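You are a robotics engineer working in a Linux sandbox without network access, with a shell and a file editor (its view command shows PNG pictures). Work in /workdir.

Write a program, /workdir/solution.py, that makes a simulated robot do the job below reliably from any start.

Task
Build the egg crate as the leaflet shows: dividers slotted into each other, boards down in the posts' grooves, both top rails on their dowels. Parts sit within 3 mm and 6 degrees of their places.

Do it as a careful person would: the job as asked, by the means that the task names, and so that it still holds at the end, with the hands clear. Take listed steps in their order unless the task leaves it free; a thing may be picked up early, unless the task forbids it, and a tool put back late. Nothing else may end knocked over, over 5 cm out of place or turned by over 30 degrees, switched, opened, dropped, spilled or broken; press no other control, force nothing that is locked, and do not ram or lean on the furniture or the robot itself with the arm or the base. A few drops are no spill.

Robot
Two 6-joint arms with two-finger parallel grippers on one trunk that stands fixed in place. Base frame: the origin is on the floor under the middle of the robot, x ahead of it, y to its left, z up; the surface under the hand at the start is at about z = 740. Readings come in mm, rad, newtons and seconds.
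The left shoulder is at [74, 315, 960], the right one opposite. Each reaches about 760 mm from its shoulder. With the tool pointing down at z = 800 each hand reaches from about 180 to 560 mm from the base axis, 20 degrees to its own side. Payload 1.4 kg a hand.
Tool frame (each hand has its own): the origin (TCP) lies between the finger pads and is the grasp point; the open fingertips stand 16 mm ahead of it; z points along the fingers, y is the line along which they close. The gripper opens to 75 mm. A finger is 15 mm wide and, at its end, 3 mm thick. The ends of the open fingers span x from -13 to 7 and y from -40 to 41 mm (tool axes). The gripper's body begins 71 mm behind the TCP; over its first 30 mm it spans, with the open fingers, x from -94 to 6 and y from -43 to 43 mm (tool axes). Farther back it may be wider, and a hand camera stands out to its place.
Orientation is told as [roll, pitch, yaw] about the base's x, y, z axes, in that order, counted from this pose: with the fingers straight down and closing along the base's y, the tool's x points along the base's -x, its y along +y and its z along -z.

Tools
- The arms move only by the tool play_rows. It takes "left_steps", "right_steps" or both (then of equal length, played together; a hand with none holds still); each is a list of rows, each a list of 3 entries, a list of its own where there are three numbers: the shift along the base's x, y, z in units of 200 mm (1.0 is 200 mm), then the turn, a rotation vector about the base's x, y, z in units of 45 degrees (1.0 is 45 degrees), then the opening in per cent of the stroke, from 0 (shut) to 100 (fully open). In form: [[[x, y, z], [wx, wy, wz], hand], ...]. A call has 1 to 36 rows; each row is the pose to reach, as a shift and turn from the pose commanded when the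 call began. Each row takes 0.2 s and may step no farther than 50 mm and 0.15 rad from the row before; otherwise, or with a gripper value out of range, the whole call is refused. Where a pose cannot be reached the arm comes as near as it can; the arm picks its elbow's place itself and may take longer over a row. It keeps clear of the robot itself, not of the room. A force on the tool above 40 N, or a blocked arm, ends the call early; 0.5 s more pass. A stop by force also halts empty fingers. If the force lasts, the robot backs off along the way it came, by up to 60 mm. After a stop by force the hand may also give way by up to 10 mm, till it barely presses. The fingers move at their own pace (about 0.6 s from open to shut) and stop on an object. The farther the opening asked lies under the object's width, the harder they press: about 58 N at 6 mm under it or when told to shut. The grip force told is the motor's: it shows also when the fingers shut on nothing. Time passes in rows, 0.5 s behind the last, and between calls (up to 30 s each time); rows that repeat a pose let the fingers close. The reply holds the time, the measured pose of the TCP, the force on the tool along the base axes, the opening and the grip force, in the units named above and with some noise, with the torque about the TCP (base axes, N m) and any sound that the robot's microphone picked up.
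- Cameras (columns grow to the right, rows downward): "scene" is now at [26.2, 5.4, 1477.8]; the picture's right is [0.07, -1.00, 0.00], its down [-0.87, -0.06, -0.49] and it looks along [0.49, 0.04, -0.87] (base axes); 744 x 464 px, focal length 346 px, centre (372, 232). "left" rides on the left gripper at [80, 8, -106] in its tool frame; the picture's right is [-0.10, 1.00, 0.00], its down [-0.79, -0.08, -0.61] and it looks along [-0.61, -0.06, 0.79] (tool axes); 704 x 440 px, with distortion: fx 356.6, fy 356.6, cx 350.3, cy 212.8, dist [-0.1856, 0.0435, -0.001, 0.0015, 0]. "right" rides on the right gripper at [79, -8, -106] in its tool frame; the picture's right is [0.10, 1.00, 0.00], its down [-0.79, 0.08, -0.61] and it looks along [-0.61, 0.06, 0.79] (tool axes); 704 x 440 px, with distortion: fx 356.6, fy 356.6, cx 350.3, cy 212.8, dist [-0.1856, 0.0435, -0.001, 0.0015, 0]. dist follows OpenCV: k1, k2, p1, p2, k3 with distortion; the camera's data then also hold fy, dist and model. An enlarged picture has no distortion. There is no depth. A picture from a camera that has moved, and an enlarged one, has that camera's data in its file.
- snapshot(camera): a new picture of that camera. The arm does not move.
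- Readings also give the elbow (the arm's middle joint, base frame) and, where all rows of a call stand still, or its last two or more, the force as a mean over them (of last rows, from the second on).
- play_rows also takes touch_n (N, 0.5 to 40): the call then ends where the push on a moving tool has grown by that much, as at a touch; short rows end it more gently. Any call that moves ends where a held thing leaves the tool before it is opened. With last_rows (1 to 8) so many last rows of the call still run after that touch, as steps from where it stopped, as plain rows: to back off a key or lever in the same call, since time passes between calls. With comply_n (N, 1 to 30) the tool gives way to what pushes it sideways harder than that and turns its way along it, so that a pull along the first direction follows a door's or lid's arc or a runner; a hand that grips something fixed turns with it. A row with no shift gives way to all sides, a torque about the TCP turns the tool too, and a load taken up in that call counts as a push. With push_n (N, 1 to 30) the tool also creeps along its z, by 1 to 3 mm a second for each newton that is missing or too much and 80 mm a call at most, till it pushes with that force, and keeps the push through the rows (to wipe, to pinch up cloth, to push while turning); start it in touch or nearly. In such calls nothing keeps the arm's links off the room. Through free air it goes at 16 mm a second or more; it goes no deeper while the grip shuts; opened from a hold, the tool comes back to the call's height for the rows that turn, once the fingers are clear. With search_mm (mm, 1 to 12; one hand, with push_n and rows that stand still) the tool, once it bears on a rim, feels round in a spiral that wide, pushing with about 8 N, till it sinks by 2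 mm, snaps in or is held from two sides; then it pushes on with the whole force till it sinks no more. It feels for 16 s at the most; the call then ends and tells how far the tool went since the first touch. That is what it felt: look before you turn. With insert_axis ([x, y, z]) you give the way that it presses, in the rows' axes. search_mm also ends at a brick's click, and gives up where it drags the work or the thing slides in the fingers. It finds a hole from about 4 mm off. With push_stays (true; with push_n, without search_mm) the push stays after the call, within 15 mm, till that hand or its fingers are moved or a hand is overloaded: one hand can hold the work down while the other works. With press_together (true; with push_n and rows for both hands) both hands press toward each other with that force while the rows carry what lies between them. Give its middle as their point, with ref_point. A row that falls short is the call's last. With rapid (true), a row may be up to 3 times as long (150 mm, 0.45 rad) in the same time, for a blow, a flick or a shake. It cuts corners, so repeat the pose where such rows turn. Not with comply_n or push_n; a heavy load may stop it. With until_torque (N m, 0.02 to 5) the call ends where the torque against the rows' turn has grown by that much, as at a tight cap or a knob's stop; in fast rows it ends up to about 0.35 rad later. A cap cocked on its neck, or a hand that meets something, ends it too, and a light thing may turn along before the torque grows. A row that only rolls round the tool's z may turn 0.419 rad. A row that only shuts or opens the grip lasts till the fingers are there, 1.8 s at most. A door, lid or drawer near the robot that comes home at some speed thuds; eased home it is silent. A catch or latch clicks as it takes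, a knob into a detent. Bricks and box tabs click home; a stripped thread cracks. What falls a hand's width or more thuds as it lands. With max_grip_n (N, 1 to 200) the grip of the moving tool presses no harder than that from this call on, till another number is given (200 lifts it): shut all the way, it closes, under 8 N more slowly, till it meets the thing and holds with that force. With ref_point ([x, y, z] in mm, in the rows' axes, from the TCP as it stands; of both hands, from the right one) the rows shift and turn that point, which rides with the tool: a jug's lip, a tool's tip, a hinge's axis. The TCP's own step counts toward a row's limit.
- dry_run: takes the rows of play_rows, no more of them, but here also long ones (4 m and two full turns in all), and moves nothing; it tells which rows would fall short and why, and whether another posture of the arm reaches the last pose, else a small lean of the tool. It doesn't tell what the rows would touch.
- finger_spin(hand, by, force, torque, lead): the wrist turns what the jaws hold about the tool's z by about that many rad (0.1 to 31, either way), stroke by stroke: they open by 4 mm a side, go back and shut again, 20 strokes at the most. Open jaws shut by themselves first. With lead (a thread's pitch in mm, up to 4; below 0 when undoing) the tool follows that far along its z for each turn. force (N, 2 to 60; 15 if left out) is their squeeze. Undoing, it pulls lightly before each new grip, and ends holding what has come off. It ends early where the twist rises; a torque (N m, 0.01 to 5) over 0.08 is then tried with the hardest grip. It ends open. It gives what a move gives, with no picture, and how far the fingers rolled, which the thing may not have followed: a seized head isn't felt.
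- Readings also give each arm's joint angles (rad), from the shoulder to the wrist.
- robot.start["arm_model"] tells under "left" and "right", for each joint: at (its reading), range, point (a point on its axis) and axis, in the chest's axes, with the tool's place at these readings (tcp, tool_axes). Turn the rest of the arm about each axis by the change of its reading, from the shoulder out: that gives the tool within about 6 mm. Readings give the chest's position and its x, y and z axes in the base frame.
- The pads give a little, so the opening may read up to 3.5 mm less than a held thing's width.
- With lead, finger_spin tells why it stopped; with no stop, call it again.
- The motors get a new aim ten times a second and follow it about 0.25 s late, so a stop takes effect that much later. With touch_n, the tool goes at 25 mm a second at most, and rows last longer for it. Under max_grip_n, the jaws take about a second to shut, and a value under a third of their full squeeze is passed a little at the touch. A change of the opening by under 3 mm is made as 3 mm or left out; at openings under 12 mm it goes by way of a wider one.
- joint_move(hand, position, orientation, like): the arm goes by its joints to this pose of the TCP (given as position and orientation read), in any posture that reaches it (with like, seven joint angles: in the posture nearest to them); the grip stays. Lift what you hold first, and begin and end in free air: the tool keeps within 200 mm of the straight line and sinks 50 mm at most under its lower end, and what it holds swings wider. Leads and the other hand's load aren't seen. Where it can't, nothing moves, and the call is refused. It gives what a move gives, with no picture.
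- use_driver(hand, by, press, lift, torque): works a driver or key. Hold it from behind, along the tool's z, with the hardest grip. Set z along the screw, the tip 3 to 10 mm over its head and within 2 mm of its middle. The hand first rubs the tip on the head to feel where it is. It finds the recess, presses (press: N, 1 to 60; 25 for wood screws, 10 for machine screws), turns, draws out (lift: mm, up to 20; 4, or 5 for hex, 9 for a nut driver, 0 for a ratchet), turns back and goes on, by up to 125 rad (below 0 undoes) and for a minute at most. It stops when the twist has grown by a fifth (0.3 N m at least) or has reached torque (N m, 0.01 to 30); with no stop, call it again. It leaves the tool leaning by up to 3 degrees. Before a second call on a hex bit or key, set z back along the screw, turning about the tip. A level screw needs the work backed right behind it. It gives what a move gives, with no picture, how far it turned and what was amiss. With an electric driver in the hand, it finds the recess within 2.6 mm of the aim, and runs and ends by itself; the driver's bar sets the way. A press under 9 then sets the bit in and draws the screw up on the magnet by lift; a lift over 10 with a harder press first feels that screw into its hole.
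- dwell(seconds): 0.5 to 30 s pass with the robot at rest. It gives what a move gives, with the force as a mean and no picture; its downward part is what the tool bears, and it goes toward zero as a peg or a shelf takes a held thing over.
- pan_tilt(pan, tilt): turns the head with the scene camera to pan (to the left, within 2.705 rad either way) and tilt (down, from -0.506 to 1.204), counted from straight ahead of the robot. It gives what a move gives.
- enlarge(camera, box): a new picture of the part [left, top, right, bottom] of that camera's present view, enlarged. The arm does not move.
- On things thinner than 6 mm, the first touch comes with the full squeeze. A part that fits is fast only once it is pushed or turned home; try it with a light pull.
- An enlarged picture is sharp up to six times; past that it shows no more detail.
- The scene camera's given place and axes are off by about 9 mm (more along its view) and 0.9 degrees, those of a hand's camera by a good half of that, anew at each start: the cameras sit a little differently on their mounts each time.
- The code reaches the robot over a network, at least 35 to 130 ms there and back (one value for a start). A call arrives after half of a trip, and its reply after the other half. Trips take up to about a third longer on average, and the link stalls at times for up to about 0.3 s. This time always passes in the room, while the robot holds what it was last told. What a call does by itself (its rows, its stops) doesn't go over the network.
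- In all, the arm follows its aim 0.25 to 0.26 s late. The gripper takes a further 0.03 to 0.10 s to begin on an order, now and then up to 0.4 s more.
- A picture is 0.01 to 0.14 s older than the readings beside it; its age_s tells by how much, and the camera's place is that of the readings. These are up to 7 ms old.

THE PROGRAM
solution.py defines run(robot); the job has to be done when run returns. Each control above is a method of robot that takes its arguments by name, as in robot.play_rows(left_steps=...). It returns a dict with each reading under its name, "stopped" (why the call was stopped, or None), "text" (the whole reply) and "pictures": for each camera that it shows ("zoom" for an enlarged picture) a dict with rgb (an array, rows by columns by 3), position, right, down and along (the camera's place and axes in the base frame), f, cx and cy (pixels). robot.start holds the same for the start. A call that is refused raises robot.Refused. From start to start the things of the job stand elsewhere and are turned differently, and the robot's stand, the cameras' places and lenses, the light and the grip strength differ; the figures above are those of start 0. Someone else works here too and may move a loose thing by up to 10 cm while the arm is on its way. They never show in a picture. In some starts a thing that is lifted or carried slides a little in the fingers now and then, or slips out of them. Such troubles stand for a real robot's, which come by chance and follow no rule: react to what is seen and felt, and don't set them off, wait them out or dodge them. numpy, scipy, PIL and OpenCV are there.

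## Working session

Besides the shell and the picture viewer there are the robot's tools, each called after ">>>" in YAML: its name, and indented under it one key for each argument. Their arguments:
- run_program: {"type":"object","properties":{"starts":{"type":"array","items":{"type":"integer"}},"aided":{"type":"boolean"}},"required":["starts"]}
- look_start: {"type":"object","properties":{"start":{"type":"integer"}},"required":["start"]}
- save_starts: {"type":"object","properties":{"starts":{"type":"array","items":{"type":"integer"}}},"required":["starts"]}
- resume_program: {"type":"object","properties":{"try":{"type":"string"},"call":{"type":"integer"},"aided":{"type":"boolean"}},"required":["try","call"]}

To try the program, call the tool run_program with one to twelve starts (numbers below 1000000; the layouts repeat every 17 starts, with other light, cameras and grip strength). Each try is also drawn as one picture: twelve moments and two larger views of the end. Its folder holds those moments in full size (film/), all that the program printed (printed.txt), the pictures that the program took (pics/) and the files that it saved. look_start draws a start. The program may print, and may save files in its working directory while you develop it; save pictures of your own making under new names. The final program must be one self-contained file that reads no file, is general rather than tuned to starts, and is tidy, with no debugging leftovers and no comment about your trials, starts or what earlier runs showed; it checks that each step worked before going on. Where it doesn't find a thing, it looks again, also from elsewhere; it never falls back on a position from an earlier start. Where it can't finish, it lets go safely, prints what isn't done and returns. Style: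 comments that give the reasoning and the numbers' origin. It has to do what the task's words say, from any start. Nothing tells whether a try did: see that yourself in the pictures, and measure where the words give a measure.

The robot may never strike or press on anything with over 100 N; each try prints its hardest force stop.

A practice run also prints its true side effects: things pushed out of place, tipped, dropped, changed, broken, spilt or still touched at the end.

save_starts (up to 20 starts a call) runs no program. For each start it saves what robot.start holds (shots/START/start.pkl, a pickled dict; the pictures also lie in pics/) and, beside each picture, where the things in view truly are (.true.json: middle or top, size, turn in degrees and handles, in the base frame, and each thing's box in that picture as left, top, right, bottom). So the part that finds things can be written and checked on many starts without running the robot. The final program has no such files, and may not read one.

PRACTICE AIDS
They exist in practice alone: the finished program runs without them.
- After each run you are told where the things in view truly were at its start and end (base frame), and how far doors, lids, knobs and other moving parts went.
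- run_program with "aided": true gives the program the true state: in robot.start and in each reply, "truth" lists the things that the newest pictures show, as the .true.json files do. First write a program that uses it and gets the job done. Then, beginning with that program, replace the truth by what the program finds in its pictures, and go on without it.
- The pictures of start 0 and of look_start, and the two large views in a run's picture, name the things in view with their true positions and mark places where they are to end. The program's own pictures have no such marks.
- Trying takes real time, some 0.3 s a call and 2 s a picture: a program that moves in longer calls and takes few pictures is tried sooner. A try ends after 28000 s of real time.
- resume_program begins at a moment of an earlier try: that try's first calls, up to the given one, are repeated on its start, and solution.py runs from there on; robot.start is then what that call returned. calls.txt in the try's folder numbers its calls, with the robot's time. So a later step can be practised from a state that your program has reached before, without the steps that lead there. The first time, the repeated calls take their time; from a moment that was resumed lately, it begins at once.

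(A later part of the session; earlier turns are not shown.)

```bash
cd /workdir; export OMP_NUM_THREADS=1; python3 dev/ev.py 027/58 | cut -c1-200 | head -150
```

```text
== 027/58

  !25 slide floor  13.8 w14 d8 cost 0.0
  !38 drag left floor [368.9 32.2 -178.4] 12
  !44 dragged [335.9 20.8 -179.6] goal [340.0 20.0 -180.0] |L {short stand [1.7 -.2 0 0 0 .2]}
52 pick long divider: 3.0 w4 d22 cost 0.3 |I
  !72 STOPPED play_rows left joints allow a turn about the tool's z of: [1.222, -3.142] stopped in row 6 (left hand): the held thing left the tool; the commanded pose is now the measured one
  !72 insert RAISED Halt a part has slipped out of the fingers
  !72 recover 
  !73 lose long divider |L
  !79 take_stock 
  !86 find_fallen long divider
  !87 locate#1 3s long divider score 1.12 [212.2 232.1 747.9] up [-0.1 9.4 -3.3]
  !88 locate#2 6s long divider score 2.07 [210.1 231.8 749.8] up [-0.2 9.4 -3.4]
  !91 locate#3 6s long divider score 2.00 [210.6 232.2 749.6] up [-0.3 -9.9 1.7]
  !91 turned long divider [0.0 0.0 50.0 0.0 180.0 0.0]
  !91 seat long divider NO not entered
  !91 found long divider [210.8 232.6 747.5] up [0.0 -9.8 -1.8] on None
94 pick long divider: <6p 1.87> 48.8 w50 d4 cost 3.0
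  !119 hand_over long divider
  !120 hand_over RAISED Halt the left arm has no free way
  !120 recover 
  !125 take_stock 
  !132 hand_over long divider {short stand [.8 -.3 0 0 0 -.1]} 3.2 w4 d22 cost 0.3 |L
  !159 turned long divider [0.0 0.0 0.0 0.0 0.0 180.0] |I #44[6.3 .8 33.8 .1 -.9 .1] <12p 1.92> #45[2.5 2.4 14.5 -1.8 -.3 .1] <12p 2.19> #46[2.9 1.6 15.1 -2.2 0 -.2] <12p 2.36> #47[3.1 1.9 15.1 -2.5 .
  !248 RETREAT #50[-3.8 -1.4 19.6 -1.7 .8 .3] #51[.4 -.7 29.0 -.9 -.1 .3] #52[2.0 1.6 14.0 -.4 -.5 -.1] v v v #53[2.2 -.5 5.7 -.7 -.2 .2] <12p 1.68> #54[1.5 .1 2.5 -1.5 0 0] <12p 1.52> #55[1.6 -.1 3.0
  !316 seat long divider OK [1.2 -0.5 0.3 -0.3 -0.0 0.0]
320 pick long divider: 3.0 w4 d22 cost 0.3 |I #64[.1 3.1 25.9 .4 .2 .1] #65[-.5 -1.6 12.1 -.1 -.2 0] #66[1.0 -1.2 13.8 0 -.7 -.2] v #67[-2.1 .7 5.8 .7 .2 -.2] #68[2.4 .4 4.1 .3 -.4 .1] v #69[1.6 .4 .2
  !386 seat long divider OK [1.8 0.2 0.2 -0.2 -0.1 0.0]
390 pick cross divider: <6p 2.53> 3.0 w4 d18 cost 0.3 |I #78[-4.9 -7.2 66.7 -.4 -.5 -1.6]
  !427 leans [-0.2 -1.0 0.3 -1.5] ends [0, 1] plumb 24.0 {long divider [.8 .3 0 5.1 0 0]} {long divider [.7 .2 0 5.1 0 0]} #79[-4.6 5.5 46.0 .3 .1 -.8]
  !434 leans [-2.4 -1.0 -2.0 -1.6] ends [0, 1] plumb 17.0 <12p 0.97> {long divider [2.6 -.2 0 -5.0 0 .1]} {long divider [.8 .3 .1 5.1 0 0]} #80[-.1 -3.5 27.2 -1.6 -1.5 -.8]
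  !451 leans [-4.2 -2.6 -0.1 -5.0] ends [np.int64(0)] plumb 17.0 {long divider [.7 .7 .1 5.6 0 .1]} #81[-3.0 -2.3 31.8 -.7 -8.6 .4]
  !457 leans [-4.1 -2.6 -2.4 -4.9] ends [0, 1] plumb 17.0 <12p 2.27> {long divider [.3 .3 0 5.3 0 -.1]} #82[-.5 -2.4 28.2 -.9 -1.0 .1]
  !473 leans [-4.0 -1.8 -4.0 -1.7] ends [0, 1] plumb 17.0 #83[-2.4 -3.2 27.6 -1.1 -.6 .2]
  !479 leans [-4.0 -3.2 -4.0 -3.2] ends [0, 1] plumb 17.0 v v #84[-4.4 -2.9 20.0 -.7 -.1 .1]
  !484 leans [-4.2 -3.1 -4.2 -3.0] ends [0, 1] plumb 17.0 {hand [5.3 1.5 3.7 .2 -.9 0]} {long divider [-1.0 -.6 .3 -14.3 .1 -.2]} {cross divider [5.5 -.2 6.8 0 .9 .1]} {long divider [.1 -1.7 -.4 -6.8 
  !492 leans [-1.8 -3.0 2.0 -1.9] ends [np.int64(0)] plumb 24.0 {long divider [1.1 .2 .2 4.5 -.2 .4]} #86[-.8 -3.1 7.0 -.5 -.2 -.6]
  !499 leans [-0.6 -3.1 -0.5 -3.6] ends [0, 1] plumb 24.0 <12p 2.95> {cross divider [.4 .2 -5.1 .1 -.3 0]} #87[.5 -3.7 1.0 -.8 -.4 -.4]
  !514 leans [-0.1 -3.0 0.0 -3.6] ends [0, 1] plumb 24.0 <7p 0.52> {hand [-.2 -.1 .4 -.1 .7 0]} {cross divider [0 0 -3.4 -.2 0 -.1]} #88[.6 -.8 2.9 -1.0 -.9 -.4]
  !524 leans [0.4 -0.5 0.3 -0.8] ends [0, 1] plumb 24.0 v #89[.1 -.4 1.3 -.9 -1.0 -.4]
  !528 leans [0.2 -0.1 0.1 -0.4] ends [0, 1] plumb 24.0 |L #90[-.1 -.5 .1 -.2 -.1 -.4] #91[-.1 -.5 .1 -.1 0 -.4]
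  !538 seat cross divider OK [-0.1 -0.5 0.1 -0.1 0.0 -0.4]
541 pick cross divider: <6p 4.74> <8p 5.28>
  !574 grip RAISED Halt the fingers did not get round the cross divider
  !574 recover 
  !579 take_stock 
  !586 inspect
  !595 seat long divider OK [0.6 0.4 0.3 0.0 -0.0 0.0]
  !595 seat long divider OK [0.3 0.5 0.3 0.1 -0.1 0.1]
  !595 seat cross divider OK [-0.1 -0.5 0.3 -0.1 0.0 -0.3]
598 pick cross divider: 3.0 w4 d18 cost 0.3 |I #112[1.9 5.7 70.7 1.0 1.0 -.2] #113[-1.3 .5 53.2 0 .8 -.1] #114[-1.4 1.2 53.1 0 .9 -.3] v #115[.2 -.6 46.6 -.5 .3 -.4] <12p 1.75> #116[-1.8 1.6 29.2 1.0 
  !687 seat cross divider OK [0.9 0.6 0.1 0.1 -0.0 0.5]
690 pick cross divider: 3.0 w4 d18 cost 0.1 |I #129[2.5 5.4 70.2 .6 .2 1.0] #130[-1.4 -.1 52.7 .3 .1 1.1] #131[-1.5 2.4 53.7 .2 .8 .6] v v v #132[1.0 4.0 44.6 .5 .2 .4] {long divider [-.4 0 0 -4.8 0 0
  !792 seat cross divider OK [1.0 0.8 -0.1 0.1 -0.1 0.0] {long stand [0 1.0 0 0 0 0]}
796 pick post: 23.2 w24 d26 cost 0.1 |I #145[-1.1 1.2 29.6 .5 .1 -.2] <8p 0.82> #146[1.0 -2.1 17.5 -.6 -.3 0] v #147[-.1 0 11.0 .1 .1 .1] #148[-.2 .3 -.1 .5 .1 0] |L #149[-.1 .3 .1 0 .2 -.1] #150[0 .3
  !851 seat post OK [-0.0 0.3 0.1 0.1 0.1 0.0]
851 pick post: 23.2 w24 d26 cost 0.1 |I #155[1.7 -2.7 30.3 -.1 -.5 -.2] #156[-1.6 .4 16.9 .4 0 -.4] v #157[.5 -.4 11.6 .1 -.6 -.5] #158[-.4 -.2 0 .2 -.3 .1] |L #159[-.4 -.1 -.1 .1 -.1 -.1] #160[-.2 -.
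  !902 seat post OK [-0.2 -0.1 0.3 0.1 0.1 0.0]
902 pick post: 23.2 w24 d26 cost 0.8 |I #165[2.9 -.3 30.3 -1.4 -.4 .2] <7p 0.69> #166[-1.4 -.8 17.7 -.9 .6 .5] v #167[.2 .5 8.8 -.3 .1 .4] {post block [-.1 -.6 0 0 0 .3]} #168[.2 .4 .3 -.6 -.1 -.3] |L
  !958 seat post OK [0.2 0.3 -0.1 -0.2 -0.0 -1.1]
958 pick post: 23.2 w24 d26 cost 0.0 |I #175[-.8 -1.2 29.3 -.3 .3 .7] #176[2.7 1.7 18.2 .4 -.7 .1] v #177[-.8 -.4 11.5 -.4 .7 .2] #178[-.1 -.4 -.3 -.1 .1 .2] |L #179[-.3 -.3 0 -.1 -.1 0] #180[-.4 -.3 
  !1007 seat post OK [-0.4 -0.3 0.3 0.1 -0.2 -0.1]
1007 pick side board: 5.1 w6 d19 cost 0.3 |I #185[2.5 2.3 104.7 -.2 -.4 .1] #186[.9 -.4 85.8 -.3 -.4 -.3] v #187[-1.3 1.2 77.8 .5 .7 -.3] <12p 0.50> #188[-1.1 -.3 76.5 .2 1.6 -.1] v #189[-2.7 1.4 69.4
  !1092 seat side board OK [2.0 0.6 0.1 0.0 0.1 0.2]
1092 pick side board: {top rail [13.0 15.8 -.1 0 0 -6.9]} 5.1 w6 d19 cost 0.6 |I {top rail [-1.3 -4.5 0 0 0 -2.1]} {top rail [-9.4 -12.7 .6 0 0 8.7]} #200[1.6 2.9 100.9 .2 0 .1] #201[-1.2 -2.6 86.5 -.
  !1186 seat side board OK [0.5 2.3 0.0 1.0 -0.1 -0.0]
1190 pick end board: 5.1 w6 d20 cost 0.5 |I #218[3.6 5.2 98.7 .6 .2 0] #219[-1.2 .3 87.3 .5 .2 .4] #220[-1.1 1.8 85.8 .8 .2 -.1] v #221[.2 .1 77.2 0 -.4 0] <12p 3.87> #222[-.4 -1.5 73.3 -.5 1.8 .3] #2
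  !1301 RETREAT #228[5.8 .2 87.8 -.4 -.2 -.5] #229[3.1 4.6 98.5 .3 .2 -.5] {long stand [-.2 -.1 0 0 0 .2]} #230[-1.7 -.2 87.2 0 .2 0] #231[5.1 -5.4 79.3 -.4 -.8 -.4] #232[-2.4 1.1 77.6 .4 3.4 -.4] v {
  !1391 RETREAT {side board [0 .4 .1 -4.6 .1 -.1]} #239[6.6 .1 87.2 -.1 .2 -.7] {side board [-1.9 -.2 -.1 4.9 0 .1]} #240[3.0 7.2 101.9 .8 .7 -.7] #241[-1.9 -.2 86.6 .3 .4 .2] #242[-1.3 .1 86.4 .4 .3 
  !1495 RETREAT {side board [1.2 .7 0 -4.3 0 -.1]} #251[5.6 .8 88.3 -.3 .1 -.5]
  !1505 insert RAISED Halt the end board does not go in
  !1505 recover 
  !1511 take_stock 
  !1518 inspect {hand [.1 -.2 1.4 0 .1 0]}
  !1527 seat long divider OK [1.0 0.5 0.3 0.1 0.0 -0.0]
  !1527 seat long divider OK [0.8 0.5 0.3 0.0 0.0 0.0]
  !1527 seat cross divider OK [0.5 -1.4 0.3 0.0 0.1 0.0]
  !1527 seat cross divider OK [-0.3 0.5 0.2 -0.1 -0.3 -0.1]
  !1527 seat cross divider OK [-0.5 1.3 0.4 -0.0 0.1 0.1]
  !1527 seat post OK [0.1 0.5 0.2 0.1 -0.3 0.4]
  !1527 seat post OK [-0.2 -0.2 0.2 0.1 -0.0 0.1]
  !1527 seat post OK [-0.1 -0.3 0.5 0.1 0.1 0.6]
  !1527 seat post OK [-0.3 -0.3 0.4 0.1 -0.0 0.1]
  !1527 seat side board OK [-0.2 -0.5 0.5 -5.7 0.1 0.2]
  !1527 seat side board OK [-0.2 1.2 0.1 1.3 0.1 -0.3] |I {end board [-2.8 -.5 .6 -.2 1.4 .1]} #263[2.5 5.6 101.7 .1 1.1 .1] {long divider [2.7 .2 0 .1 .1 0]} {side board [.4 -2.4 -.2 3.2 0 .2]} #264[
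  !1636 RETREAT #276[3.3 -2.7 93.1 -.2 1.3 -.6] #277[3.5 3.2 100.2 .3 -.3 -.3] #278[-.7 .7 86.9 .5 .3 .1] v #279[.7 -.7 79.2 -.1 -.3 .1] <12p 1.40> #280[-3.8 1.4 77.5 -.8 2.2 0] <12p 2.20> #281[-1.9 2
  !1832 RETREAT {side board [-.2 -1.8 0 3.7 0 -.2]} {post [0 -.4 .2 1.0 0 -.1]} {post [1.4 0 -.1 -.2 3.8 -1.9]} #298[1.0 .2 88.4 .2 1.8 -1.1] #299[3.3 3.7 101.0 .3 1.2 -.9] #300[-2.5 -1.2 87.1 .3 .9 .
  !1910 RETREAT #310[8.6 -1.7 88.9 -1.1 -2.0 .1]
  !1915 insert RAISED Halt the end board does not go in
  !1915 recover 
  !1921 take_stock 
  !1928 inspect
  !1937 seat long divider OK [1.5 0.5 0.4 0.1 0.0 -0.0]
  !1937 seat long divider OK [1.5 0.2 0.3 -0.4 0.1 -0.0]
  !1937 seat cross divider OK [0.3 -1.1 0.3 0.2 0.0 0.1]
  !1937 seat cross divider OK [-0.1 1.5 0.3 -0.1 0.3 -0.4]
  !1937 seat cross divider OK [-0.3 1.0 0.4 -0.1 0.2 0.1]
  !1937 seat post OK [0.3 -0.2 0.2 0.1 -0.2 0.3]
  !1937 seat post OK [0.4 -0.3 0.3 -0.1 -0.0 0.0]
  !1937 seat post OK [-0.1 -0.7 0.5 -0.2 -0.0 0.1]
  !1937 seat post OK [-0.3 -0.1 0.5 0.0 -0.0 0.4]
  !1937 seat side board OK [-0.2 -0.2 0.4 -0.4 0.0 -0.3]
  !1937 seat side board OK [0.1 1.5 0.1 1.2 0.1 0.2] |I {end board [0 0 0 -.1 0 0]} #322[.9 2.4 103.6 .5 .6 -.1] <8p 0.91> #323[-.5 -.5 85.2 1.4 .4 -.1] <12p 2.35> #324[1.3 1.3 87.3 2.3 1.0 -.3] <12p 
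  !2179 RETREAT #342[2.2 -3.0 87.7 -.1 .5 -.4] #343[2.2 4.0 101.8 .8 -.1 -.3] <6p 0.99> #344[-.7 1.2 85.3 .9 .4 -.4] v v {long stand [-.1 -.3 0 0 0 .1]} #345[.6 .4 78.5 .6 0 -.5] <8p 0.93> #346[-2.2 .
  !2353 RETREAT #360[5.8 -.2 87.1 0 .1 -.7] #361[3.4 4.2 103.1 .5 .7 -.7] <6p 0.81> #362[-1.6 -1.0 85.4 .4 .3 0] #363[-.3 .1 87.7 1.3 .6 -.1] v #364[1.2 -1.9 78.8 .7 .2 -.1] <11p 0.87> #365[-2.3 1.1 7
  !2461 RETREAT #369[.1 -1.8 93.1 3.8 3.3 -.8]
  !2466 insert RAISED Halt the end board does not go in
  !2466 recover 
  !2472 take_stock 
  !2479 inspect
  !2488 seat long divider OK [1.6 0.4 0.3 0.1 0.0 -0.0]
  !2488 seat long divider OK [1.4 0.2 0.3 -0.4 0.0 -0.0]
  !2488 seat cross divider OK [0.6 -1.2 0.2 0.2 0.3 0.0]
  !2488 seat cross divider OK [-0.1 1.5 0.4 -0.1 0.2 -0.4]
  !2488 seat cross divider OK [-0.7 1.0 0.5 -0.1 0.0 -0.0]
  !2488 seat post OK [0.2 0.5 0.2 0.0 -0.4 0.5]
  !2488 seat post OK [-0.1 -0.2 0.1 -0.1 -0.1 0.8]
  !2488 seat post OK [0.1 -0.5 0.5 -0.0 0.1 0.0]
  !2488 seat post OK [-0.3 -0.1 0.4 0.1 -0.0 0.2]
  !2488 seat side board OK [-0.2 -0.2 0.4 -0.4 0.0 0.3]
  !2488 seat side board OK [0.2 1.4 0.1 1.3 0.0 -0.4] |I #381[2.9 3.3 91.6 .5 .3 -.4] <6p 0.61> #382[-2.9 -1.3 85.0 .7 2.0 .2] <10p 0.99> #383[-.8 .6 85.8 1.4 1.4 -.5] v #384[1.8 -.7 80.3 .9 .5 -.6] <
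  !2605 RETREAT #393[5.3 2.2 93.1 .4 .7 -1.5] {side board [-.1 -.7 -.3 4.6 .1 0]} #394[3.8 4.3 100.5 .2 0 -.9] #395[-1.6 -.3 86.8 .1 .6 .2] #396[-.7 1.1 86.5 .2 .5 -.1] v #397[1.8 -.1 79.3 -.6 -.4 -.2
  !2803 seat end board OK [0.9 1.5 0.2 0.7 0.2 0.0]
2806 pick end board:
  !2818 TEXT right hand out of reach, approached as far as the arm can: row 1 (row 1: joint 4 at its end (1 is at the shoulder); short by 11.0 mm and 0.052 rad) right joints allow a turn about the too
  !2843 grip RAISED Halt the fingers did not get round the end board
  !2843 recover 
  !2848 take_stock  {short stand [0 -.3 0 0 0 .1]}
  !2855 inspect
  !2864 seat long divider NO [3.0 1.7 -0.0 1.7 0.2 -0.2]
  !2864 seat long divider NO [2.6 -0.6 -0.3 -0.8 0.3 -0.2]
  !2864 seat cross divider OK [0.3 -1.3 -0.6 0.4 -0.0 -0.1]
  !2864 seat cross divider OK [-0.4 1.6 -0.5 -0.6 -0.3 0.2]
  !2864 seat cross divider OK [-0.2 1.2 -0.6 -0.6 0.3 0.1]
  !2864 seat post OK [0.1 0.0 -0.8 0.2 -0.7 0.4]
  !2864 seat post OK [-0.1 0.1 -0.2 0.5 0.3 -0.7]
  !2864 seat post OK [-0.2 -0.3 -0.1 -0.1 -0.1 0.3]
  !2864 seat post OK [0.2 -0.1 0.4 -0.0 -0.2 2.3]
  !2864 seat side board OK [-0.2 -0.5 0.1 -0.5 0.1 -0.3]
  !2864 seat side board OK [-0.2 0.1 -0.8 0.6 0.3 0.2]
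  !2864 seat end board OK [0.1 1.5 -0.5 0.5 0.6 0.2]
2867 pick long divider: {long divider [-2.4 -1.4 .4 3.0 .2 .1]} <6p 4.70> <8p 4.05>
  !2902 grip RAISED Halt the fingers did not get round the long divider
  !2902 recover 
  !2907 take_stock  {cross divider [.2 3.3 .3 -1.3 .4 -.2]} {cross divider [1.1 -3.1 .2 1.4 .2 .1]} {cross divider [.7 -3.4 .2 1.0 .1 .1]} {long divider [-5.3 0 -.2 -.1 -.4 0]}
  !2914 inspect {long divider [1.7 0 -.9 -.3 -.7 -.1]} {long divider [1.9 0 -.8 -.1 -.8 0]}
  !2923 seat long divider OK [-1.6 0.3 0.4 1.5 0.1 -0.1]
  !2923 seat long divider OK [-1.1 -0.9 0.3 -0.8 0.1 -0.1]
  !2923 seat cross divider NO [-0.4 2.7 0.0 -0.1 -0.1 0.3]
```

```bash
cd /workdir; python3 - <<'E'
import numpy as np
np.set_printoptions(precision=2,suppress=True,linewidth=220)
A=np.loadtxt('runs/027_start58/pulses.txt')
for side in (-1,1):
    B=A[A[:,1]==side]; print(side,len(B))
    for r in B[:22]:
        print(int(r[0]),int(r[2]),int(r[3]),'ch',r[10:16],'st',r[16:22],'mv',r[22:28])
    if side==-1: print('...')
    break
E
sed -n 1,12p runs/027_start58/calls.txt | cut -c1-200; sed -n 68,80p runs/027_start58/calls.txt | cut -c1-250; grep -n joint_move runs/027_start58/calls.txt | cut -c1-160
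```

```text
-1 1160
144 0 0 ch [0.43 0.   0.   0.69 0.   0.3 ] st [0. 0. 0. 0. 0. 0.] mv [ 0.45  0.02 -0.13  0.99 -0.08  0.31]
148 0 0 ch [0.32 0.   0.   0.64 0.34 0.  ] st [-0.01  0.    0.   -0.13  0.   -0.  ] mv [ 0.37  0.03 -0.12  0.64 -0.11 -0.07]
151 0 0 ch [0.   0.   0.   0.   0.32 0.  ] st [-0.03  0.    0.   -0.13  0.2  -0.  ] mv [-0.09  0.01  0.01 -0.03  0.05  0.02]
152 0 0 ch [-0.11  0.13  0.    0.17  0.59 -0.08] st [ 0.    0.    0.   -0.13  0.38  0.  ] mv [-0.21  0.01 -0.    0.02  0.42  0.03]
170 0 1 ch [0.   0.6  0.   0.   0.22 0.39] st [-0.03  0.09  0.   -0.02  0.46 -0.  ] mv [ 0.07  1.21 -0.09  0.17 -0.1   0.12]
171 0 1 ch [ 0.   -0.52  0.    0.    0.2   0.37] st [-0.03  0.    0.   -0.02  0.61  0.12] mv [-0.04 -0.08 -0.25  0.33  0.    0.08]
172 0 1 ch [ 0.14 -0.3   0.    0.    0.    0.45] st [-0.03  0.2   0.   -0.02  0.75  0.32] mv [ 0.33 -0.24 -0.06  0.31  0.01  0.44]
173 0 1 ch [0.   0.   0.   0.   0.   0.25] st [-0.11 -0.11  0.   -0.02  0.75  0.32] mv [ 0.13  0.01 -0.01  0.2  -0.05  0.25]
174 0 1 ch [ 0.    0.    0.   -0.41 -0.47  0.  ] st [-0.11 -0.11  0.    0.    0.    0.32] mv [ 0.09 -0.   -0.08 -0.05 -1.25  0.01]
175 0 1 ch [ 0.    0.    0.   -0.34  0.52  0.  ] st [-0.11 -0.11  0.    0.21  0.75  0.32] mv [ 0.07 -0.02 -0.35 -0.06  0.31 -0.05]
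176 0 1 ch [0.  0.2 0.  0.  0.  0. ] st [-0.11 -0.11  0.   -0.02  0.8   0.32] mv [-0.03  0.5  -0.18  0.25 -0.04 -0.03]
177 0 1 ch [ 0.   -0.18  0.    0.    0.15  0.08] st [-0.11  0.22  0.   -0.02  0.8   0.32] mv [ 0.   -0.08 -0.3   0.47  0.08  0.17]
178 0 1 ch [ 0.    0.05  0.   -0.25  0.    0.  ] st [-0.11 -0.22  0.    0.39  0.8   0.27] mv [-0.04  0.58 -0.37 -0.12 -0.01  0.01]
179 0 1 ch [-0.07 -0.42  0.22  0.    0.15 -0.06] st [-0.04  0.31  0.   -0.02  0.8   0.1 ] mv [-0.13 -0.72 -0.1   0.33  0.03 -0.12]
180 0 1 ch [0.   0.45 0.   0.   0.2  0.  ] st [-0.11 -0.4   0.15 -0.02  0.8   0.27] mv [-0.01  0.64 -0.34  0.52  0.1  -0.02]
181 0 1 ch [ 0.    0.    0.   -0.26  0.    0.  ] st [-0.11 -0.47  0.15  0.45  0.8   0.27] mv [ 0.13  0.01 -0.23  0.05 -0.15  0.02]
185 0 1 ch [-0.1  0.   0.   0.   0.   0. ] st [-0.06 -0.47  0.15 -0.02  0.8   0.27] mv [-0.02  0.05 -0.03  0.22 -0.1  -0.02]
186 0 1 ch [0.   0.07 0.   0.   0.   0.23] st [-0.11 -0.47  0.15 -0.02  0.8   0.27] mv [ 0.01  0.31 -0.23  0.49 -0.03  0.12]
187 0 1 ch [ 0.    0.    0.   -0.31  0.    0.23] st [-0.11 -0.55  0.15  0.64  0.8   0.33] mv [ 0.04  0.   -0.08 -0.01 -0.07  0.04]
188 0 1 ch [ 0.    0.    0.   -0.17  0.12  0.23] st [-0.11 -0.55  0.15  0.8   0.8   0.47] mv [-0.06 -0.02 -0.13 -0.03  0.15  0.34]
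189 0 1 ch [ 0.    0.    0.    0.    0.06 -0.1 ] st [-0.11 -0.55  0.15 -0.02  0.79  0.07] mv [-0.03  0.12 -0.34  0.58  0.02 -0.04]
190 0 1 ch [ 0.    0.    0.12 -0.4   0.   -0.08] st [-0.11 -0.55  0.15  0.8   0.8   0.15] mv [ 0.07 -0.14  0.21 -0.37 -0.12 -0.33]
...
1 0.9 s joint_move
2 4.2 s play_rows
3 5.0 s joint_move
4 9.2 s play_rows
5 10.3 s pan_tilt
6 11.3 s dwell
7 11.4 s snapshot
8 13.7 s enlarge
9 13.8 s enlarge
10 13.9 s enlarge
11 14.0 s enlarge
12 18.6 s play_rows
68 103.8 s play_rows
69 105.8 s play_rows
70 105.8 s snapshot
71 105.9 s enlarge
72 108.9 s play_rows
73 110.4 s dwell
74 111.2 s joint_move
75 112.1 s play_rows
76 113.5 s play_rows
77 115.1 s play_rows
78 120.2 s play_rows
79 125.2 s play_rows
80 125.2 s snapshot
1:1 0.9 s joint_move
3:3 5.0 s joint_move
74:74 111.2 s joint_move
```

```bash
cd /workdir; export OMP_NUM_THREADS=1; python3 dev/ev.py 027/57 | grep -v "seat .* OK" | cut -c1-330 | head -120
```

```text
== 027/57

  !25 slide floor 
  !25 clear_away top rail 
25 pick top rail: 23.2 w24 d11 cost 1.0
  !43 put_down right  |L
  !55 clear_away top rail 
55 pick top rail: 23.2 w24 d11 cost 0.9
  !71 put_down right  |L 13.7 w14 d8 cost 0.1
  !97 drag left floor [524.3 54.5 93.1] 12
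  !118 dragged [359.8 1.9 90.3] goal [360.0 0.0 90.0] |L
126 pick long divider: 3.0 w4 d22 cost 0.3 |I #35[-.9 0 24.3 .1 -.1 .4] #36[-2.1 -1.6 13.8 -.7 .5 .1] v #37[0 .5 6.9 -.1 -.2 .1] #38[-1.6 -.6 2.7 -.4 0 0] v v v #39[-1.0 .1 .4 -.2 0 0] |L #40[-.9 .1 .2 .2 -.3 -.1] #41[-1.2 -.1 .3 -.6 0 0]
184 pick long divider: 3.0 w4 d22 cost 0.3 |I #46[-.6 .9 25.5 0 -.7 .5] #47[-1.6 -1.7 13.4 -.6 .2 -.1] v #48[1.8 .5 3.1 .1 -.8 -.1] #49[-1.3 -.2 3.6 .1 .1 0] v v v #50[-.6 .3 .7 .3 0 0] |L #51[-.5 .3 .6 .2 0 -.1] #52[-.6 .2 .7 -.3 .1 0]
245 pick cross divider: 3.0 w4 d18 cost 0.3 |I {short stand [1.0 -6.2 .1 0 0 3.7]} #58[-1.4 -2.2 65.7 -.4 .3 -.5]
  !268 leans [0.0 -0.4 0.1 -1.2] ends [0, 1] plumb 24.0 #59[1.6 .7 52.4 .4 -.7 -.4]
  !278 leans [-0.0 -0.5 0.1 -1.3] ends [0, 1] plumb 24.0 #60[1.2 .5 53.6 .3 -.7 -.4]
  !282 leans [-0.1 -0.5 0.0 -1.3] ends [0, 1] plumb 24.0 v #61[-.4 -1.3 47.2 -.3 -.1 -.4]
  !286 leans [-0.0 -0.4 0.1 -1.2] ends [0, 1] plumb 24.0 #62[.8 .3 27.0 0 -.3 -.8]
  !292 leans [0.6 -0.2 -0.5 -0.4] ends [0, 1] plumb 24.0 v v {long divider [.1 .9 -.2 1.2 0 0]} #63[-1.1 -1.4 21.0 -.6 .3 -.8]
  !297 leans [-0.1 -0.5 -0.4 -1.2] ends [0, 1] plumb 24.0 #64[0 1.0 2.7 .2 -.1 0]
  !303 leans [-0.2 0.4 -0.0 0.4] ends [0, 1] plumb 24.0 v #65[-.8 .2 .4 -.1 .1 0]
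  !307 leans [-0.2 0.5 -0.0 0.4] ends [0, 1] plumb 24.0 |L #66[-.7 .2 .3 -.4 -.1 0] #67[-.9 .1 .2 -.2 0 0]
317 pick cross divider: 3.0 w4 d18 cost 2.0 |I #72[-.7 -2.6 64.2 -.4 .6 -.6] #73[1.7 2.6 54.8 .6 -.8 .1] #74[1.4 1.5 53.3 .2 -.7 .8] v #75[-1.1 -.9 44.7 -.8 .4 .8] {cross divider [-1.1 1.7 0 -2.9 -.1 0]} #76[1.5 2.3 27.8 .4 -.5 -.3] v #77[-1.0 .4 20.8 -.3 .3 -.3] #78[.8 1.2 3.7 .4 -.2 -.6] v #79[-.5 0 .2 .1 -.1 -.6] |L #80[-.4 0
  !386 slide long stand 
  !386 clear_away top rail 
387 pick top rail: 23.2 w24 d11 cost 0.9
  !404 put_down right 
  !405 STOPPED play_rows right joints allow a turn about the tool's z of: [2.094, -2.094] stopped in row 5 (right hand): the held thing left the tool; the commanded pose is now the measured one
  !405 put_down RAISED Halt a part has slipped out of the fingers
  !405 recover 
  !406 lose top rail |L
  !411 take_stock  {short stand [-2.3 6.5 .1 0 0 -4.3]}
  !417 find_fallen top rail
  !418 locate#1 3s top rail score 1.79 [436.9 -389.0 751.1] up [-0.0 -0.0 10.0]
  !419 locate#2 5s top rail score 3.60 [439.2 -391.0 746.8] up [-0.1 -0.1 10.0]
  !419 seat top rail NO not entered
  !419 found top rail [439.4 -390.8 747.0] up [0.0 0.0 10.0] on None
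  !419 inspect {hand [.2 -1.1 0 -.2 0 .2]}
428 pick cross divider: {cross divider [.2 0 0 0 -.1 -.2]} 5.9 w4 d18 cost 4.8 {cross divider [1.6 -2.9 5.7 -1.5 1.3 -1.3]} (#97 low 0.26)
  !445 look RAISED Changed the long stand is not where it was
  !445 recover  {long stand [1.5 .5 0 0 0 1.7]}
  !451 take_stock long stand {long stand [-14.8 -.2 .1 0 0 .2]}
  !458 inspect
  !467 hand_over cross divider {cross divider [0 0 -.2 0 .1 0]} 3.0 w4 d18 cost 0.5 |L {hand [3.1 2.1 .7 -.2 -.2 .4]} |I #115[.4 -2.3 66.3 -.7 -.7 -1.1] #116[-1.9 1.4 52.8 .6 -.1 0] #117[-2.3 1.2 53.4 .6 0 -.1] v #118[1.9 -2.9 39.9 -.9 -1.6 -.2] #119[-.3 1.4 27.0 .1 .3 -1.4] #120[-2.1 .4 27.0 .5 .5 -.1] v {long divider [.5 0 0 -
573 pick post: <6p 0.74> 23.4 w24 d26 cost 0.0 |I #131[-3.0 -2.6 26.8 -.9 1.2 -.1] <8p 0.77> #132[2.8 1.5 17.6 .6 -.1 -.7] #133[2.1 2.0 17.8 .6 -.2 -.4] v #134[-.5 -.6 11.5 -.4 .7 -.3] #135[.1 -.2 -.2 -.5 .6 -.3] |L #136[.1 -.2 -.2 0 0 -.1] #137[0 -.3 .1 -.1 -.1 0]
644 pick post: 23.2 w24 d26 cost 0.3 |I #142[-.8 2.7 29.1 1.1 .3 -.5] <6p 0.77> #143[1.7 -2.1 17.7 -.4 -.4 -.6] #144[1.4 -1.6 17.5 0 -.2 .9] v #145[.2 .1 11.0 1.0 .2 .9] #146[-.5 -.1 -.2 -.1 0 -.6] |L #147[-.4 -.2 -.2 -.2 0 -.6] #148[-.4 .2 -.1 .1 .1 -.3]
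706 pick post: 23.2 w24 d26 cost 1.0 |I #153[.3 1.2 29.2 0 -.7 -.6] #154[-.5 -1.9 17.9 -.5 -.2 .1] #155[-1.4 -1.6 18.3 -.4 .2 -.1] v #156[.2 .5 7.7 .4 -.5 -.1] #157[.3 .5 -.1 .1 -.4 -.3] |L #158[.1 .4 -.1 0 -.1 -.4] #159[.2 .3 0 0 -.2 -.2]
765 pick post: 23.2 w24 d26 cost 0.3 |I #164[1.0 .3 28.5 -.1 -.2 -1.3] #165[-1.6 1.6 17.3 .2 .3 -.8] #166[-1.7 .2 17.0 .6 -.2 .7] v #167[0 -.2 11.2 .3 -.8 .7] #168[-.3 -.1 .2 -.1 -.8 -.4] |L #169[-.5 -.1 -.1 .1 -.2 -.4] #170[-.3 0 .1 .1 .1 -.3]
825 pick side board: (#171 low 0.53) (#173 low 0.47) 4.9 w6 d19 cost 0.8 (#174 low 0.49) |I #175[4.1 2.1 96.5 0 -2.3 -.7] <12p 1.81> #176[-1.0 -1.7 89.0 -.7 .5 -.2] #177[-.7 -1.1 86.0 -.5 .4 -.3] v #178[.4 .6 77.8 .3 -.1 -.2] <12p 1.02> #179[-2.5 -.4 76.4 .8 2.0 -.3] <12p 3.19> #180[-1.0 -2.2 75.6 .6 1.7 0] <9p 1.00> #181[-3.1 -
996 pick side board: 5.1 w6 d19 cost 0.3 |I
  !1019 STOPPED play_rows left joints allow a turn about the tool's z of: [2.967, -1.222] stopped in row 7 (left hand): the held thing left the tool; the commanded pose is now the measured one
  !1019 insert RAISED Halt a part has slipped out of the fingers
  !1019 recover 
  !1020 lose side board |L
  !1025 take_stock 
  !1032 find_fallen side board
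  !1033 locate#3 4s side board score 0.75 [351.6 217.9 815.4] up [-5.1 1.4 -8.5]
  !1034 locate#4 9s side board score 1.83 [360.1 225.7 774.3] up [-0.1 0.0 10.0]
  !1034 seat side board NO not entered
  !1034 found side board [359.6 225.2 774.0] up [0.0 0.0 10.0] on None
  !1034 inspect {long stand [-.5 .4 0 0 0 .4]}
1043 pick side board: <6p 1.30> 5.1 w6 d19 cost 0.3 |I #207[2.4 2.3 102.0 .2 -1.3 .2] #208[-1.5 -.5 87.2 -.4 1.0 -.2] v #209[.8 .9 80.0 .3 -.2 -.2] <12p 1.63> #210[-2.8 -.7 77.5 1.6 2.2 -.2] <12p 1.34> #211[-2.7 -.2 77.6 1.3 2.2 0] v #212[-.1 1.4 69.6 2.1 1.0 .1] #213[-4.0 0 77.1 .1 2.7 .1] #214[-3.8 -.2 77.3 .1 2.6 -.1] v #215[
  !1205 RETREAT #223[2.6 .7 94.2 .3 .1 0] #224[2.2 .2 99.4 .4 -.2 0] #225[-1.4 -.1 86.8 -.2 .2 -.2] v #226[.8 1.4 79.3 .5 -.8 -.2] <12p 1.85> #227[-3.0 -1.1 77.3 1.8 2.0 -.2] <12p 2.59> #228[-4.0 .7 76.5 1.2 2.5 -.3] <10p 0.96> #229[-2.5 -1.0 77.7 .7 2.1 .1] v #230[.2 .7 69.3 1.5 .7 .1] #231[-3.3 -.1 76.6 .2 2.7 -.2] v #232[-5.2
  !1408 RETREAT {side board [-7.4 -.1 2.5 0 2.7 .1]} #244[26.8 -.2 128.2 .7 -20.9 .3] {side board [-13.3 0 -.1 0 0 0]} #245[-11.2 2.4 96.7 .5 -1.2 0] #246[-.7 -1.5 86.4 -.1 .3 .2] v #247[2.1 .8 76.5 1.0 -.9 .2] <9p 0.91> #248[-3.9 -1.8 77.4 .3 2.2 -.3] v v v #249[-5.9 -2.0 70.5 0 2.9 -.5] <12p 1.17> #250[-4.3 -2.7 70.9 -.3 2.4 .
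  !1518 RETREAT #257[2.7 2.9 89.5 1.0 -1.1 0]
  !1528 insert RAISED Halt the side board does not go in
  !1528 recover 
  !1534 take_stock  {hand [4.6 1.6 .7 .1 -1.6 -.4]}
  !1541 inspect
  !1698 RETREAT {cross divider [-.3 0 .3 -.4 -.1 -1.5]} #284[1.6 2.2 89.7 .8 -1.6 0] #285[1.1 3.4 98.6 .5 -.6 -.2] #286[-.5 -2.0 86.7 -.7 .4 -.1] #287[-.6 -1.2 86.6 -.5 .6 .3] v #288[1.4 .5 78.7 .4 -.5 .3] <12p 1.94> #289[-3.6 -1.3 78.6 .4 1.4 -.3] <12p 1.70> #290[-3.8 -2.6 78.9 .1 1.8 -.1] <12p 4.32> #291[-.5 -1.9 72.9 1.3 1.0 
  !1822 RETREAT #297[1.7 1.7 90.2 .9 -1.2 0] #298[1.6 1.6 97.9 .6 -.8 0] <7p 0.76> #299[-1.0 -1.1 87.3 .1 .4 0] v #300[1.3 .8 79.2 1.0 -.7 0] <12p 2.46> #301[-.8 .1 76.2 1.1 1.2 -.2] <12p 1.15> #302[-3.8 -.6 78.1 .9 2.2 -.1] v #303[-5.3 .3 70.5 .3 2.7 -.2] #304[-3.5 -1.6 70.4 .3 2.7 .1] <10p 0.68> #305[-1.4 -2.5 70.3 .3 2.2 .7] 
  !1956 RETREAT #311[1.9 2.0 89.4 1.1 -1.2 .1]
  !1966 insert RAISED Halt the side board does not go in
  !1966 recover 
  !1972 take_stock 
  !1979 inspect
  !1988 set_aside left
  !1988 put_down left  {side board [-6.8 .1 .2 .1 .1 0]} |L (#323 low 0.39)
  !2004 look RAISED Changed the side board is not where it was
  !2004 recover 
  !2008 take_stock side board (#330 low 0.22)
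  !2016 look RAISED Changed the side board is not where it was (#331 low 0.42)
  !2017 look RAISED Changed the side board is not where it was
  !2017 lose side board
  !2017 find_fallen side board
  !2018 locate#5 3s side board score 1.64 [493.1 497.6 745.5] up [0.0 9.9 1.0]
  !2019 locate#6 5s side board score 3.23 [492.9 499.6 744.0] up [-0.2 10.0 -0.1]
  !2019 seat side board NO not entered
  !2019 found side board [495.5 500.9 743.0] up [0.0 10.0 0.0] on None
  !2019 inspect
2028 pick side board: <6p 1.34> 66.7 w68 d6 cost 1.8
  !2051 turned side board [0.0 0.0 68.0 180.0 0.0 0.0]
  !2051 hand_over side board 5.1 w6 d19 cost 0.3 |L |I #346[4.3 -.6 99.1 -.4 -.8 -.5] #347[-1.8 -.8 85.9 .1 .4 .2] v #348[.4 -2.3 77.6 -.6 -.7 .2] <12p 1.64> #349[-3.5 .8 77.7 -1.6 1.7 .1] <12p 1.21> #350[-3.5 .3 76.9 -1.1 2.6 .2] v #351[-.8 -1.6 67.7 -1.9 1.3 .2] <12p 1.57> #352[.1 -.3 71.5 -1.0 2.5 0] <7p 0.83> #353[-.1 1.1 70
2178 pick end board: {end board [8.8 -1.3 -.1 1.3 -.1 .6]} {top rail [-4.0 1.5 0 0 0 3.9]} (#360 low 0.54)
  !2194 grip RAISED Halt the fingers closed to 0.0 mm on the end board
  !2194 recover  |L
  !2201 take_stock  {top rail [3.6 -4.3 -.2 0 0 -3.9]}
  !2205 lose end board
  !2208 find_fallen end board
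  !2209 locate#7 3s end board score 0.85 [615.6 -169.9 847.6] up [-7.3 -6.0 -3.3]
  !2210 locate#8 5s end board score 1.49 [642.8 -219.7 781.9] up [-0.1 0.9 10.0]
  !2210 seat end board NO not entered
  !2210 found end board [646.3 -221.4 774.0] up [0.0 0.0 10.0] on None
  !2210 inspect {end board [-1.9 2.1 0 0 0 -.1]} {end board [.1 -.2 0 0 0 .9]}
2219 pick end board: (#370 low 0.38)
  !2224 look RAISED Changed the end board is not where it was
  !2224 recover 
  !2228 take_stock end board {end board [1.8 -6.4 0 0 0 -.1]}
  !2236 lose end board
  !2236 find_fallen end board
  !2237 locate#9 3s end board score 0.61 [649.3 -218.3 781.1] up [-1.3 0.3 9.9]
  !2238 locate#10 5s end board score 1.52 [644.2 -220.8 779.3] up [-0.1 1.2 9.9]
  !2238 seat end board NO not entered
  !2238 found end board [644.4 -222.6 774.0] up [0.0 0.0 10.0] on None
  !2238 inspect {end board [-7.6 4.1 0 0 0 -3.1]}
2247 pick end board: (#381 low 0.12)
  !2252 look RAISED Changed the end board is not where it was
  !2252 recover 
  !2257 take_stock end board {end board [2.4 -5.4 .3 0 0 4.5]}
  !2265 lose end board
```

```bash
cd /workdir; cat src/20_parts.py; grep -n "def gates" -B22 -A50 src/60_plan.py
```

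```text
# ----------------------------------------------------------------------------
# The kit. All sizes were measured in enlarged pictures; the order and the places are the leaflet's.
# Boards, dividers and rails have their origin in the middle of the lower edge, x along, z up.
# ----------------------------------------------------------------------------
TABLE = 740.0
FLOOR_TOP = TABLE + 18
POST_X, POST_Y, POST_HEIGHT, TENON, DOWEL = 105.0, 79.0, 70.0, 14.0, 13.0
CLIP_X, CLIP_Y, CLIP_HEIGHT = 78.0, 26.0, 10.0
SLOT_X, SLOT_DEPTH, DIVIDER_HEIGHT, BOARD_HEIGHT = 52.0, 26.0, 50.0, 68.0
SLOT_END = DIVIDER_HEIGHT - SLOT_DEPTH
SIGNS = [(1, 1), (-1, 1), (-1, -1), (1, -1)]


def floor_shape():
    """Origin in the middle of the top face; four sockets and four pairs of chamfered clips."""
    shape = Shape().block((-125, -99, -18), (125, 99, 0), rims=(1,))
    cheek = np.array([(2.4, 0), (7, 0), (7, CLIP_HEIGHT), (3.9, CLIP_HEIGHT), (2.4, 7)])
    for a, b in SIGNS:
        shape.prism(square(a * POST_X, b * POST_Y, 7.4), 2, -15, 0, hole=True, rims=(1,), sides=False)
        x, y = a * CLIP_X, b * CLIP_Y
        for c in (-1, 1):
            shape.prism(cheek * (c, 1) + (y, 0), 0, x - 12, x + 12)
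            shape.solid((x - 12, y + c * 2.4, 0), (x + 12, y + c * 7, 7))
            shape.solid((x - 12, y + c * 3.9, 0), (x + 12, y + c * 7, CLIP_HEIGHT))
    return shape


def divider_shape(half, slots, open_up):
    """The slots are 4.8 wide, with mouths chamfered by 1.5 over 3.5."""
    def level(below_mouth):
        return DIVIDER_HEIGHT - below_mouth if open_up else below_mouth

    notch = [(-3.9, 0), (-2.4, 3.5), (-2.4, SLOT_DEPTH), (2.4, SLOT_DEPTH), (2.4, 3.5), (3.9, 0)]
    outline = [(half, DIVIDER_HEIGHT), (-half, DIVIDER_HEIGHT), (-half, 0)]
    outline += [(x + dx, depth) for x in slots for dx, depth in notch] + [(half, 0)]
    shape = Shape().prism([(x, level(depth)) for x, depth in outline], 1, -2, 2)
    shape.solid((-half, -2, level(DIVIDER_HEIGHT)), (half, 2, level(SLOT_DEPTH)))
    teeth = [-half] + [x + dx for x in slots for dx in (-2.4, 2.4)] + [half]
    for a, b in zip(teeth[::2], teeth[1::2]):
        shape.solid((a, -2, 0), (b, 2, DIVIDER_HEIGHT))
    return shape


def post_shape():
    """Origin in the middle of the shoulder; the grooves, 6 deep, are in the +x and +y faces."""
    def section(g):
        return [(-12, -12), (12, -12), (12, -g), (6, -g), (6, g), (12, g),
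                (12, 12), (g, 12), (g, 6), (-g, 6), (-g, 12), (-12, 12)]

    top = POST_HEIGHT
    shape = Shape().prism(section(3.4), 2, 0, top - 3, rims=(0,))
    shape.prism(section(4.6), 2, 0, top, rims=(1,), sides=False)
    for lo, hi in [((-12, -12), (6, 6)), ((-12, -12), (12, -3.4)), ((-12, -12), (-3.4, 12)), ((3.4, 3.4), (12, 12))]:
        shape.solid((*lo, 0), (*hi, top))
    shape.prism(circle(0, 0, 4.5, 24), 2, top, top + DOWEL - 1.4, smooth=True, rims=())
    shape.prism(circle(0, 0, 3.1), 2, top, top + DOWEL, rims=(1,), sides=False)
    shape.solid((-3.6, -3.6, top), (3.6, 3.6, top + DOWEL - 1))
    shape.prism(square(0, 0, 7), 2, 3 - TENON, 0, rims=())
    return shape.solid((-7, -7, -TENON), (7, 7, 0))


def rail_shape():
    shape = Shape().block((-94, -12, 0), (94, 12, 14))
    for y in (-POST_Y, POST_Y):
        shape.prism(circle(y, 0, 4.9), 2, 0, 14, hole=True, sides=False)
    return shape


SQUARE_TURNS = Rotation.create_group("O").as_matrix().round()  # the 24 ways in which a box can lie


class Kind:
    """A kind of part: its shape, its colour, its main box and its places on the floor."""

    def __init__(self, name, shape, colour, length, thickness, height, places):
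        self.name, self.shape, self.colour, self.places = name, shape, colour, places
        self.size, self.stock = np.array([length, thickness, height], float), []
        self.middle = pose(EZ * height / 2)

    def alike(self):
        """The poses in which the main box fills the same room."""
        return [self.middle @ pose(R=R) @ inv(self.middle) for R in SQUARE_TURNS
                if np.allclose(np.abs(R) @ self.size, self.size)]


def board_shape(length):
    return Shape().block((-length / 2, -3, 0), (length / 2, 3, BOARD_HEIGHT))


QUARTER = np.pi / 2
FLOOR = Kind("floor", floor_shape(), "pale", 250, 198, 0, [])
LONG = Kind("long divider", divider_shape(100, (-SLOT_X, 0, SLOT_X), True), "wood", 200, 4, DIVIDER_HEIGHT,
            [flat(0, y, 0) for y in (-CLIP_Y, CLIP_Y)])
CROSS = Kind("cross divider", divider_shape(74, (-CLIP_Y, CLIP_Y), False), "wood", 148, 4, DIVIDER_HEIGHT,
             [flat(x, 0, 0, QUARTER) for x in (0, -SLOT_X, SLOT_X)])
# Each post turns its grooves towards its two neighbours.
POST = Kind("post", post_shape(), "brown", 24, 24, POST_HEIGHT,
            [flat(a * POST_X, b * POST_Y, 0, (i + 2) * QUARTER) for i, (a, b) in enumerate(SIGNS)])
SIDE = Kind("side board", board_shape(197), "red", 197, 6, BOARD_HEIGHT, [flat(0, y, 0) for y in (-POST_Y, POST_Y)])
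END = Kind("end board", board_shape(145), "red", 145, 6, BOARD_HEIGHT,
           [flat(x, 0, 0, QUARTER) for x in (-POST_X, POST_X)])
RAIL = Kind("top rail", rail_shape(), "orange", 188, 24, 14,
            [flat(x, 0, POST_HEIGHT, QUARTER) for x in (-POST_X, POST_X)])
LEAFLET = [LONG, CROSS, POST, SIDE, END, RAIL]


class Thing(Frame):
    """A part or a rack. A part rides on its rack, on the hand that holds it or on the floor."""

    def __init__(self, kind, local, parent=None):
        super().__init__(local, kind.shape, parent, kind.name)
        self.kind, self.place = kind, None
        self.restless = False  # whether it may jump by more than a fit can follow
        self.fallen = False
        self.doubt = self.wander = sliding(1.5, 0.5)  # now, and what comes on top by the next look

    def lying(self):
        """The pose on a level at height 0 in which it lies on the side that now faces down most."""
        R = SQUARE_TURNS[(SQUARE_TURNS[:, 2] @ self.world[2, :3]).argmax()]
        middle = R @ self.kind.middle[:3, 3]
        return pose((-middle[0], -middle[1], -(self.shape.boxes @ R[2]).min()), R)

    def over_table(self):
        """The heights of its main box's corners, the lowest first."""
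        box = box_points(-self.kind.size / 2, self.kind.size / 2, 1e3)
        return np.sort(apply(self.world @ self.kind.middle, box)[:, 2]) - TABLE

    def rest_on_table(self):
        lie = self.lying()
        level = self.world @ inv(lie)
        self.parent, self.local, self.restless = None, flat(*level[:2, 3], TABLE, yaw_of(level)) @ lie, False
        self.doubt, self.wander = sliding(4, 3, lie), sliding(1.5, 0.5, lie)


class Rack:
    """A kind of rack: its shape and what stands in it, as (kind, pose in the rack)."""

    def __init__(self, name, shape, stock):
        self.name, self.shape, self.stock, self.colour = name, shape, stock, None


def stand(name, kinds):
    """A plate of 8 with a pair of ribs every 38, which leaves a board 0.7 of play a side."""
    half = 19 * len(kinds)
    shape, stock = Shape().block((-60, -half, 0), (60, half, 8), rims=(1,)), []
    for i, kind in enumerate(kinds):
        y, gap = 38 * i + 19 - half, kind.size[1] / 2 + 0.7
        for side in (-1, 1):
            near, far = sorted((y + side * gap, y + side * (gap + 8)))
            shape.block((-50, near, 8), (50, far, 22), rims=(1,))
        stock.append((kind, flat(0, y, 8)))
    return Rack(name, shape, stock)


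RACKS = [stand("short stand", [LONG, LONG, SIDE, SIDE]),
         stand("long stand", [CROSS, CROSS, CROSS, END, END]),
         Rack("post block", Shape().block((-115, -28, 0), (115, 28, 16), rims=(1,)),
              [(POST, flat(58 * i - 87, 0, 16, -QUARTER * (1 + i % 2))) for i in range(4)])]
82-GRASPS.update({rack: grasps_at([(flat(x, T[1, 3], 0), 22, kind.size[1] + 17.4, 11, (x / 30) ** 2 + abs(T[1, 3]) / 80)
83-                                for kind, T in rack.stock for x in (-30, 0, 30)]) for rack in RACKS[:2]})
84-# How far above its place a part first meets what guides it.
85-ENTRY = {LONG: CLIP_HEIGHT, CROSS: DIVIDER_HEIGHT, POST: TENON, SIDE: POST_HEIGHT + DOWEL, END: POST_HEIGHT + DOWEL,
86-         RAIL: DOWEL}
87-# Half the distance between the two points at which a part meets its guides, and what it meets there.
88-SPAN = {LONG: CLIP_X, CROSS: CLIP_Y, POST: 7, SIDE: SIDE.size[0] / 2, END: END.size[0] / 2, RAIL: POST_Y}
89-MATES = {LONG: FLOOR, CROSS: LONG, POST: FLOOR, SIDE: POST, END: POST, RAIL: POST}
90-
91-
92-class Gate:
93-    """A rim that a part passes at a height over its place; slack is how far off it may be, along and across.
94-
95-    With end 1 or -1 only that end passes it, and the part dips by so much towards its end 1.
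96-    The gate goes with the parts that form the rim, by up to follows along and across."""
97-
98-    def __init__(self, kind, height, slack, end=0, dip=0.0, along=0.0, follows=(50, 50)):
99-        self.height, self.slack, self.follows = height, slack, np.array(follows) * (height > 0)
100-        self.ends = [(end + 1) // 2] if end else [0, 1]
101-        self.pose = pose((along, 0, height + end * dip), rot(EY * dip / SPAN[kind]))
102-
103-
104:def gates(kind, low=0, leaning=False):
105-    """The gates of a kind of part from the top down, the floor's face last. The chamfers take about 1.5 mm."""
106-    if kind in (SIDE, END):
107-        # The dowels leave 2 mm at either end, the grooves 0.5 mm without a chamfer that way. So one corner
108-        # goes in first, well inside its groove, and then lies against its post while the other follows.
109-        return [Gate(kind, POST_HEIGHT + DOWEL, (0.8, 1)), Gate(kind, POST_HEIGHT, (0.8, 0.5), 1, 3.25, -2.1),
110-                Gate(kind, POST_HEIGHT, (0.8, 0.6), -1, 3.25, 1.6), Gate(kind, 0, None)]
111-    if kind is CROSS:
112-        # Two dividers meet at their edges, and again where the edges reach the slots' ends. From there on
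113-        # the cross divider, its low end first, draws the long ones into line and sets them upright.
114-        slots = [Gate(kind, SLOT_END, (0.6, 1), end, 3.75 * low, follows=(50, 1.5)) for end in (low, -low)]
115-        plumb = Gate(kind, SLOT_END - 7, (0.8, 1), follows=(0, 1.5)) if leaning else slots[1]
116-        return [Gate(kind, DIVIDER_HEIGHT, (0.9, 0.5)), *slots, plumb, Gate(kind, 0, (1.5, 0.6))]
117-    if kind is LONG:
118-        return [Gate(kind, CLIP_HEIGHT, (1.5, 0.5)), Gate(kind, 0, (1, 3))]
119-    return [Gate(kind, ENTRY[kind], (0.45, 0.45)), Gate(kind, 0, None)]
120-
121-
122-def turns(kind, right_only=False):
123-    """The ways round that a part may go into a place, each with a cost.
124-
125-    A post that the wrist cannot bring round from the block goes in facing another way, and is turned from there."""
126-    if kind is POST:
127-        return [(flat(0, 0, 0, i * QUARTER), 9 * (i > 0)) for i in range(1 if right_only else 4)]
128-    return [(np.eye(4), 0), (flat(0, 0, 0, np.pi), 0)]
129-
130-
131-def reach_cost(arm, tools, rise, spare=2 * DEG):
132-    """Grows as a joint nears its limit, at the tool poses or that much above them, and on the other arm's side.
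133-
134-    It also grows near a pose at which something has gone wrong, so that the next go is a different one."""
135-    room = np.minimum(*(headroom(arm.true_angles(shifted(tools, EZ * z)) - arm.errors[:6]) for z in (0, rise)))
136-    # Within 10 degrees of a limit the small moves of fitting may run into it.
137-    cost = sum(weight * np.maximum(1 - room / (zone * DEG), 0) ** 2 for weight, zone in ((2, 25), (8, 10)))
138-    cost += np.maximum(-arm.side * tools[..., 1, 3] / 90 - 1, 0) ** 2
139-    for T in arm.mishaps:
140-        apart_mm, apart_rad = (tools - T)[..., :2, 3], (tools - T)[..., :3, :3] / np.sqrt(2)
141-        cost += 3 * np.exp(-((apart_mm / 30) ** 2).sum(-1) - ((apart_rad / (15 * DEG)) ** 2).sum((-1, -2)))
142-    return np.where(room > spare, cost, NEVER)
143-
144-
145-def gap_cost(gap):
146-    return np.where(gap > 2, 3 * np.maximum(1 - gap / 12, 0) ** 2, NEVER)
147-
148-
149-def hand_gaps(tools, openings, bodies, which=True):
150-    """The open gripper's clearance from the table and the bodies at each tool pose (at those in which only)."""
151-    gaps = np.full(len(tools), 30.0)
152-    for opening in np.unique(openings):
153-        some = (openings == opening) & which
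154-        if some.any():
```

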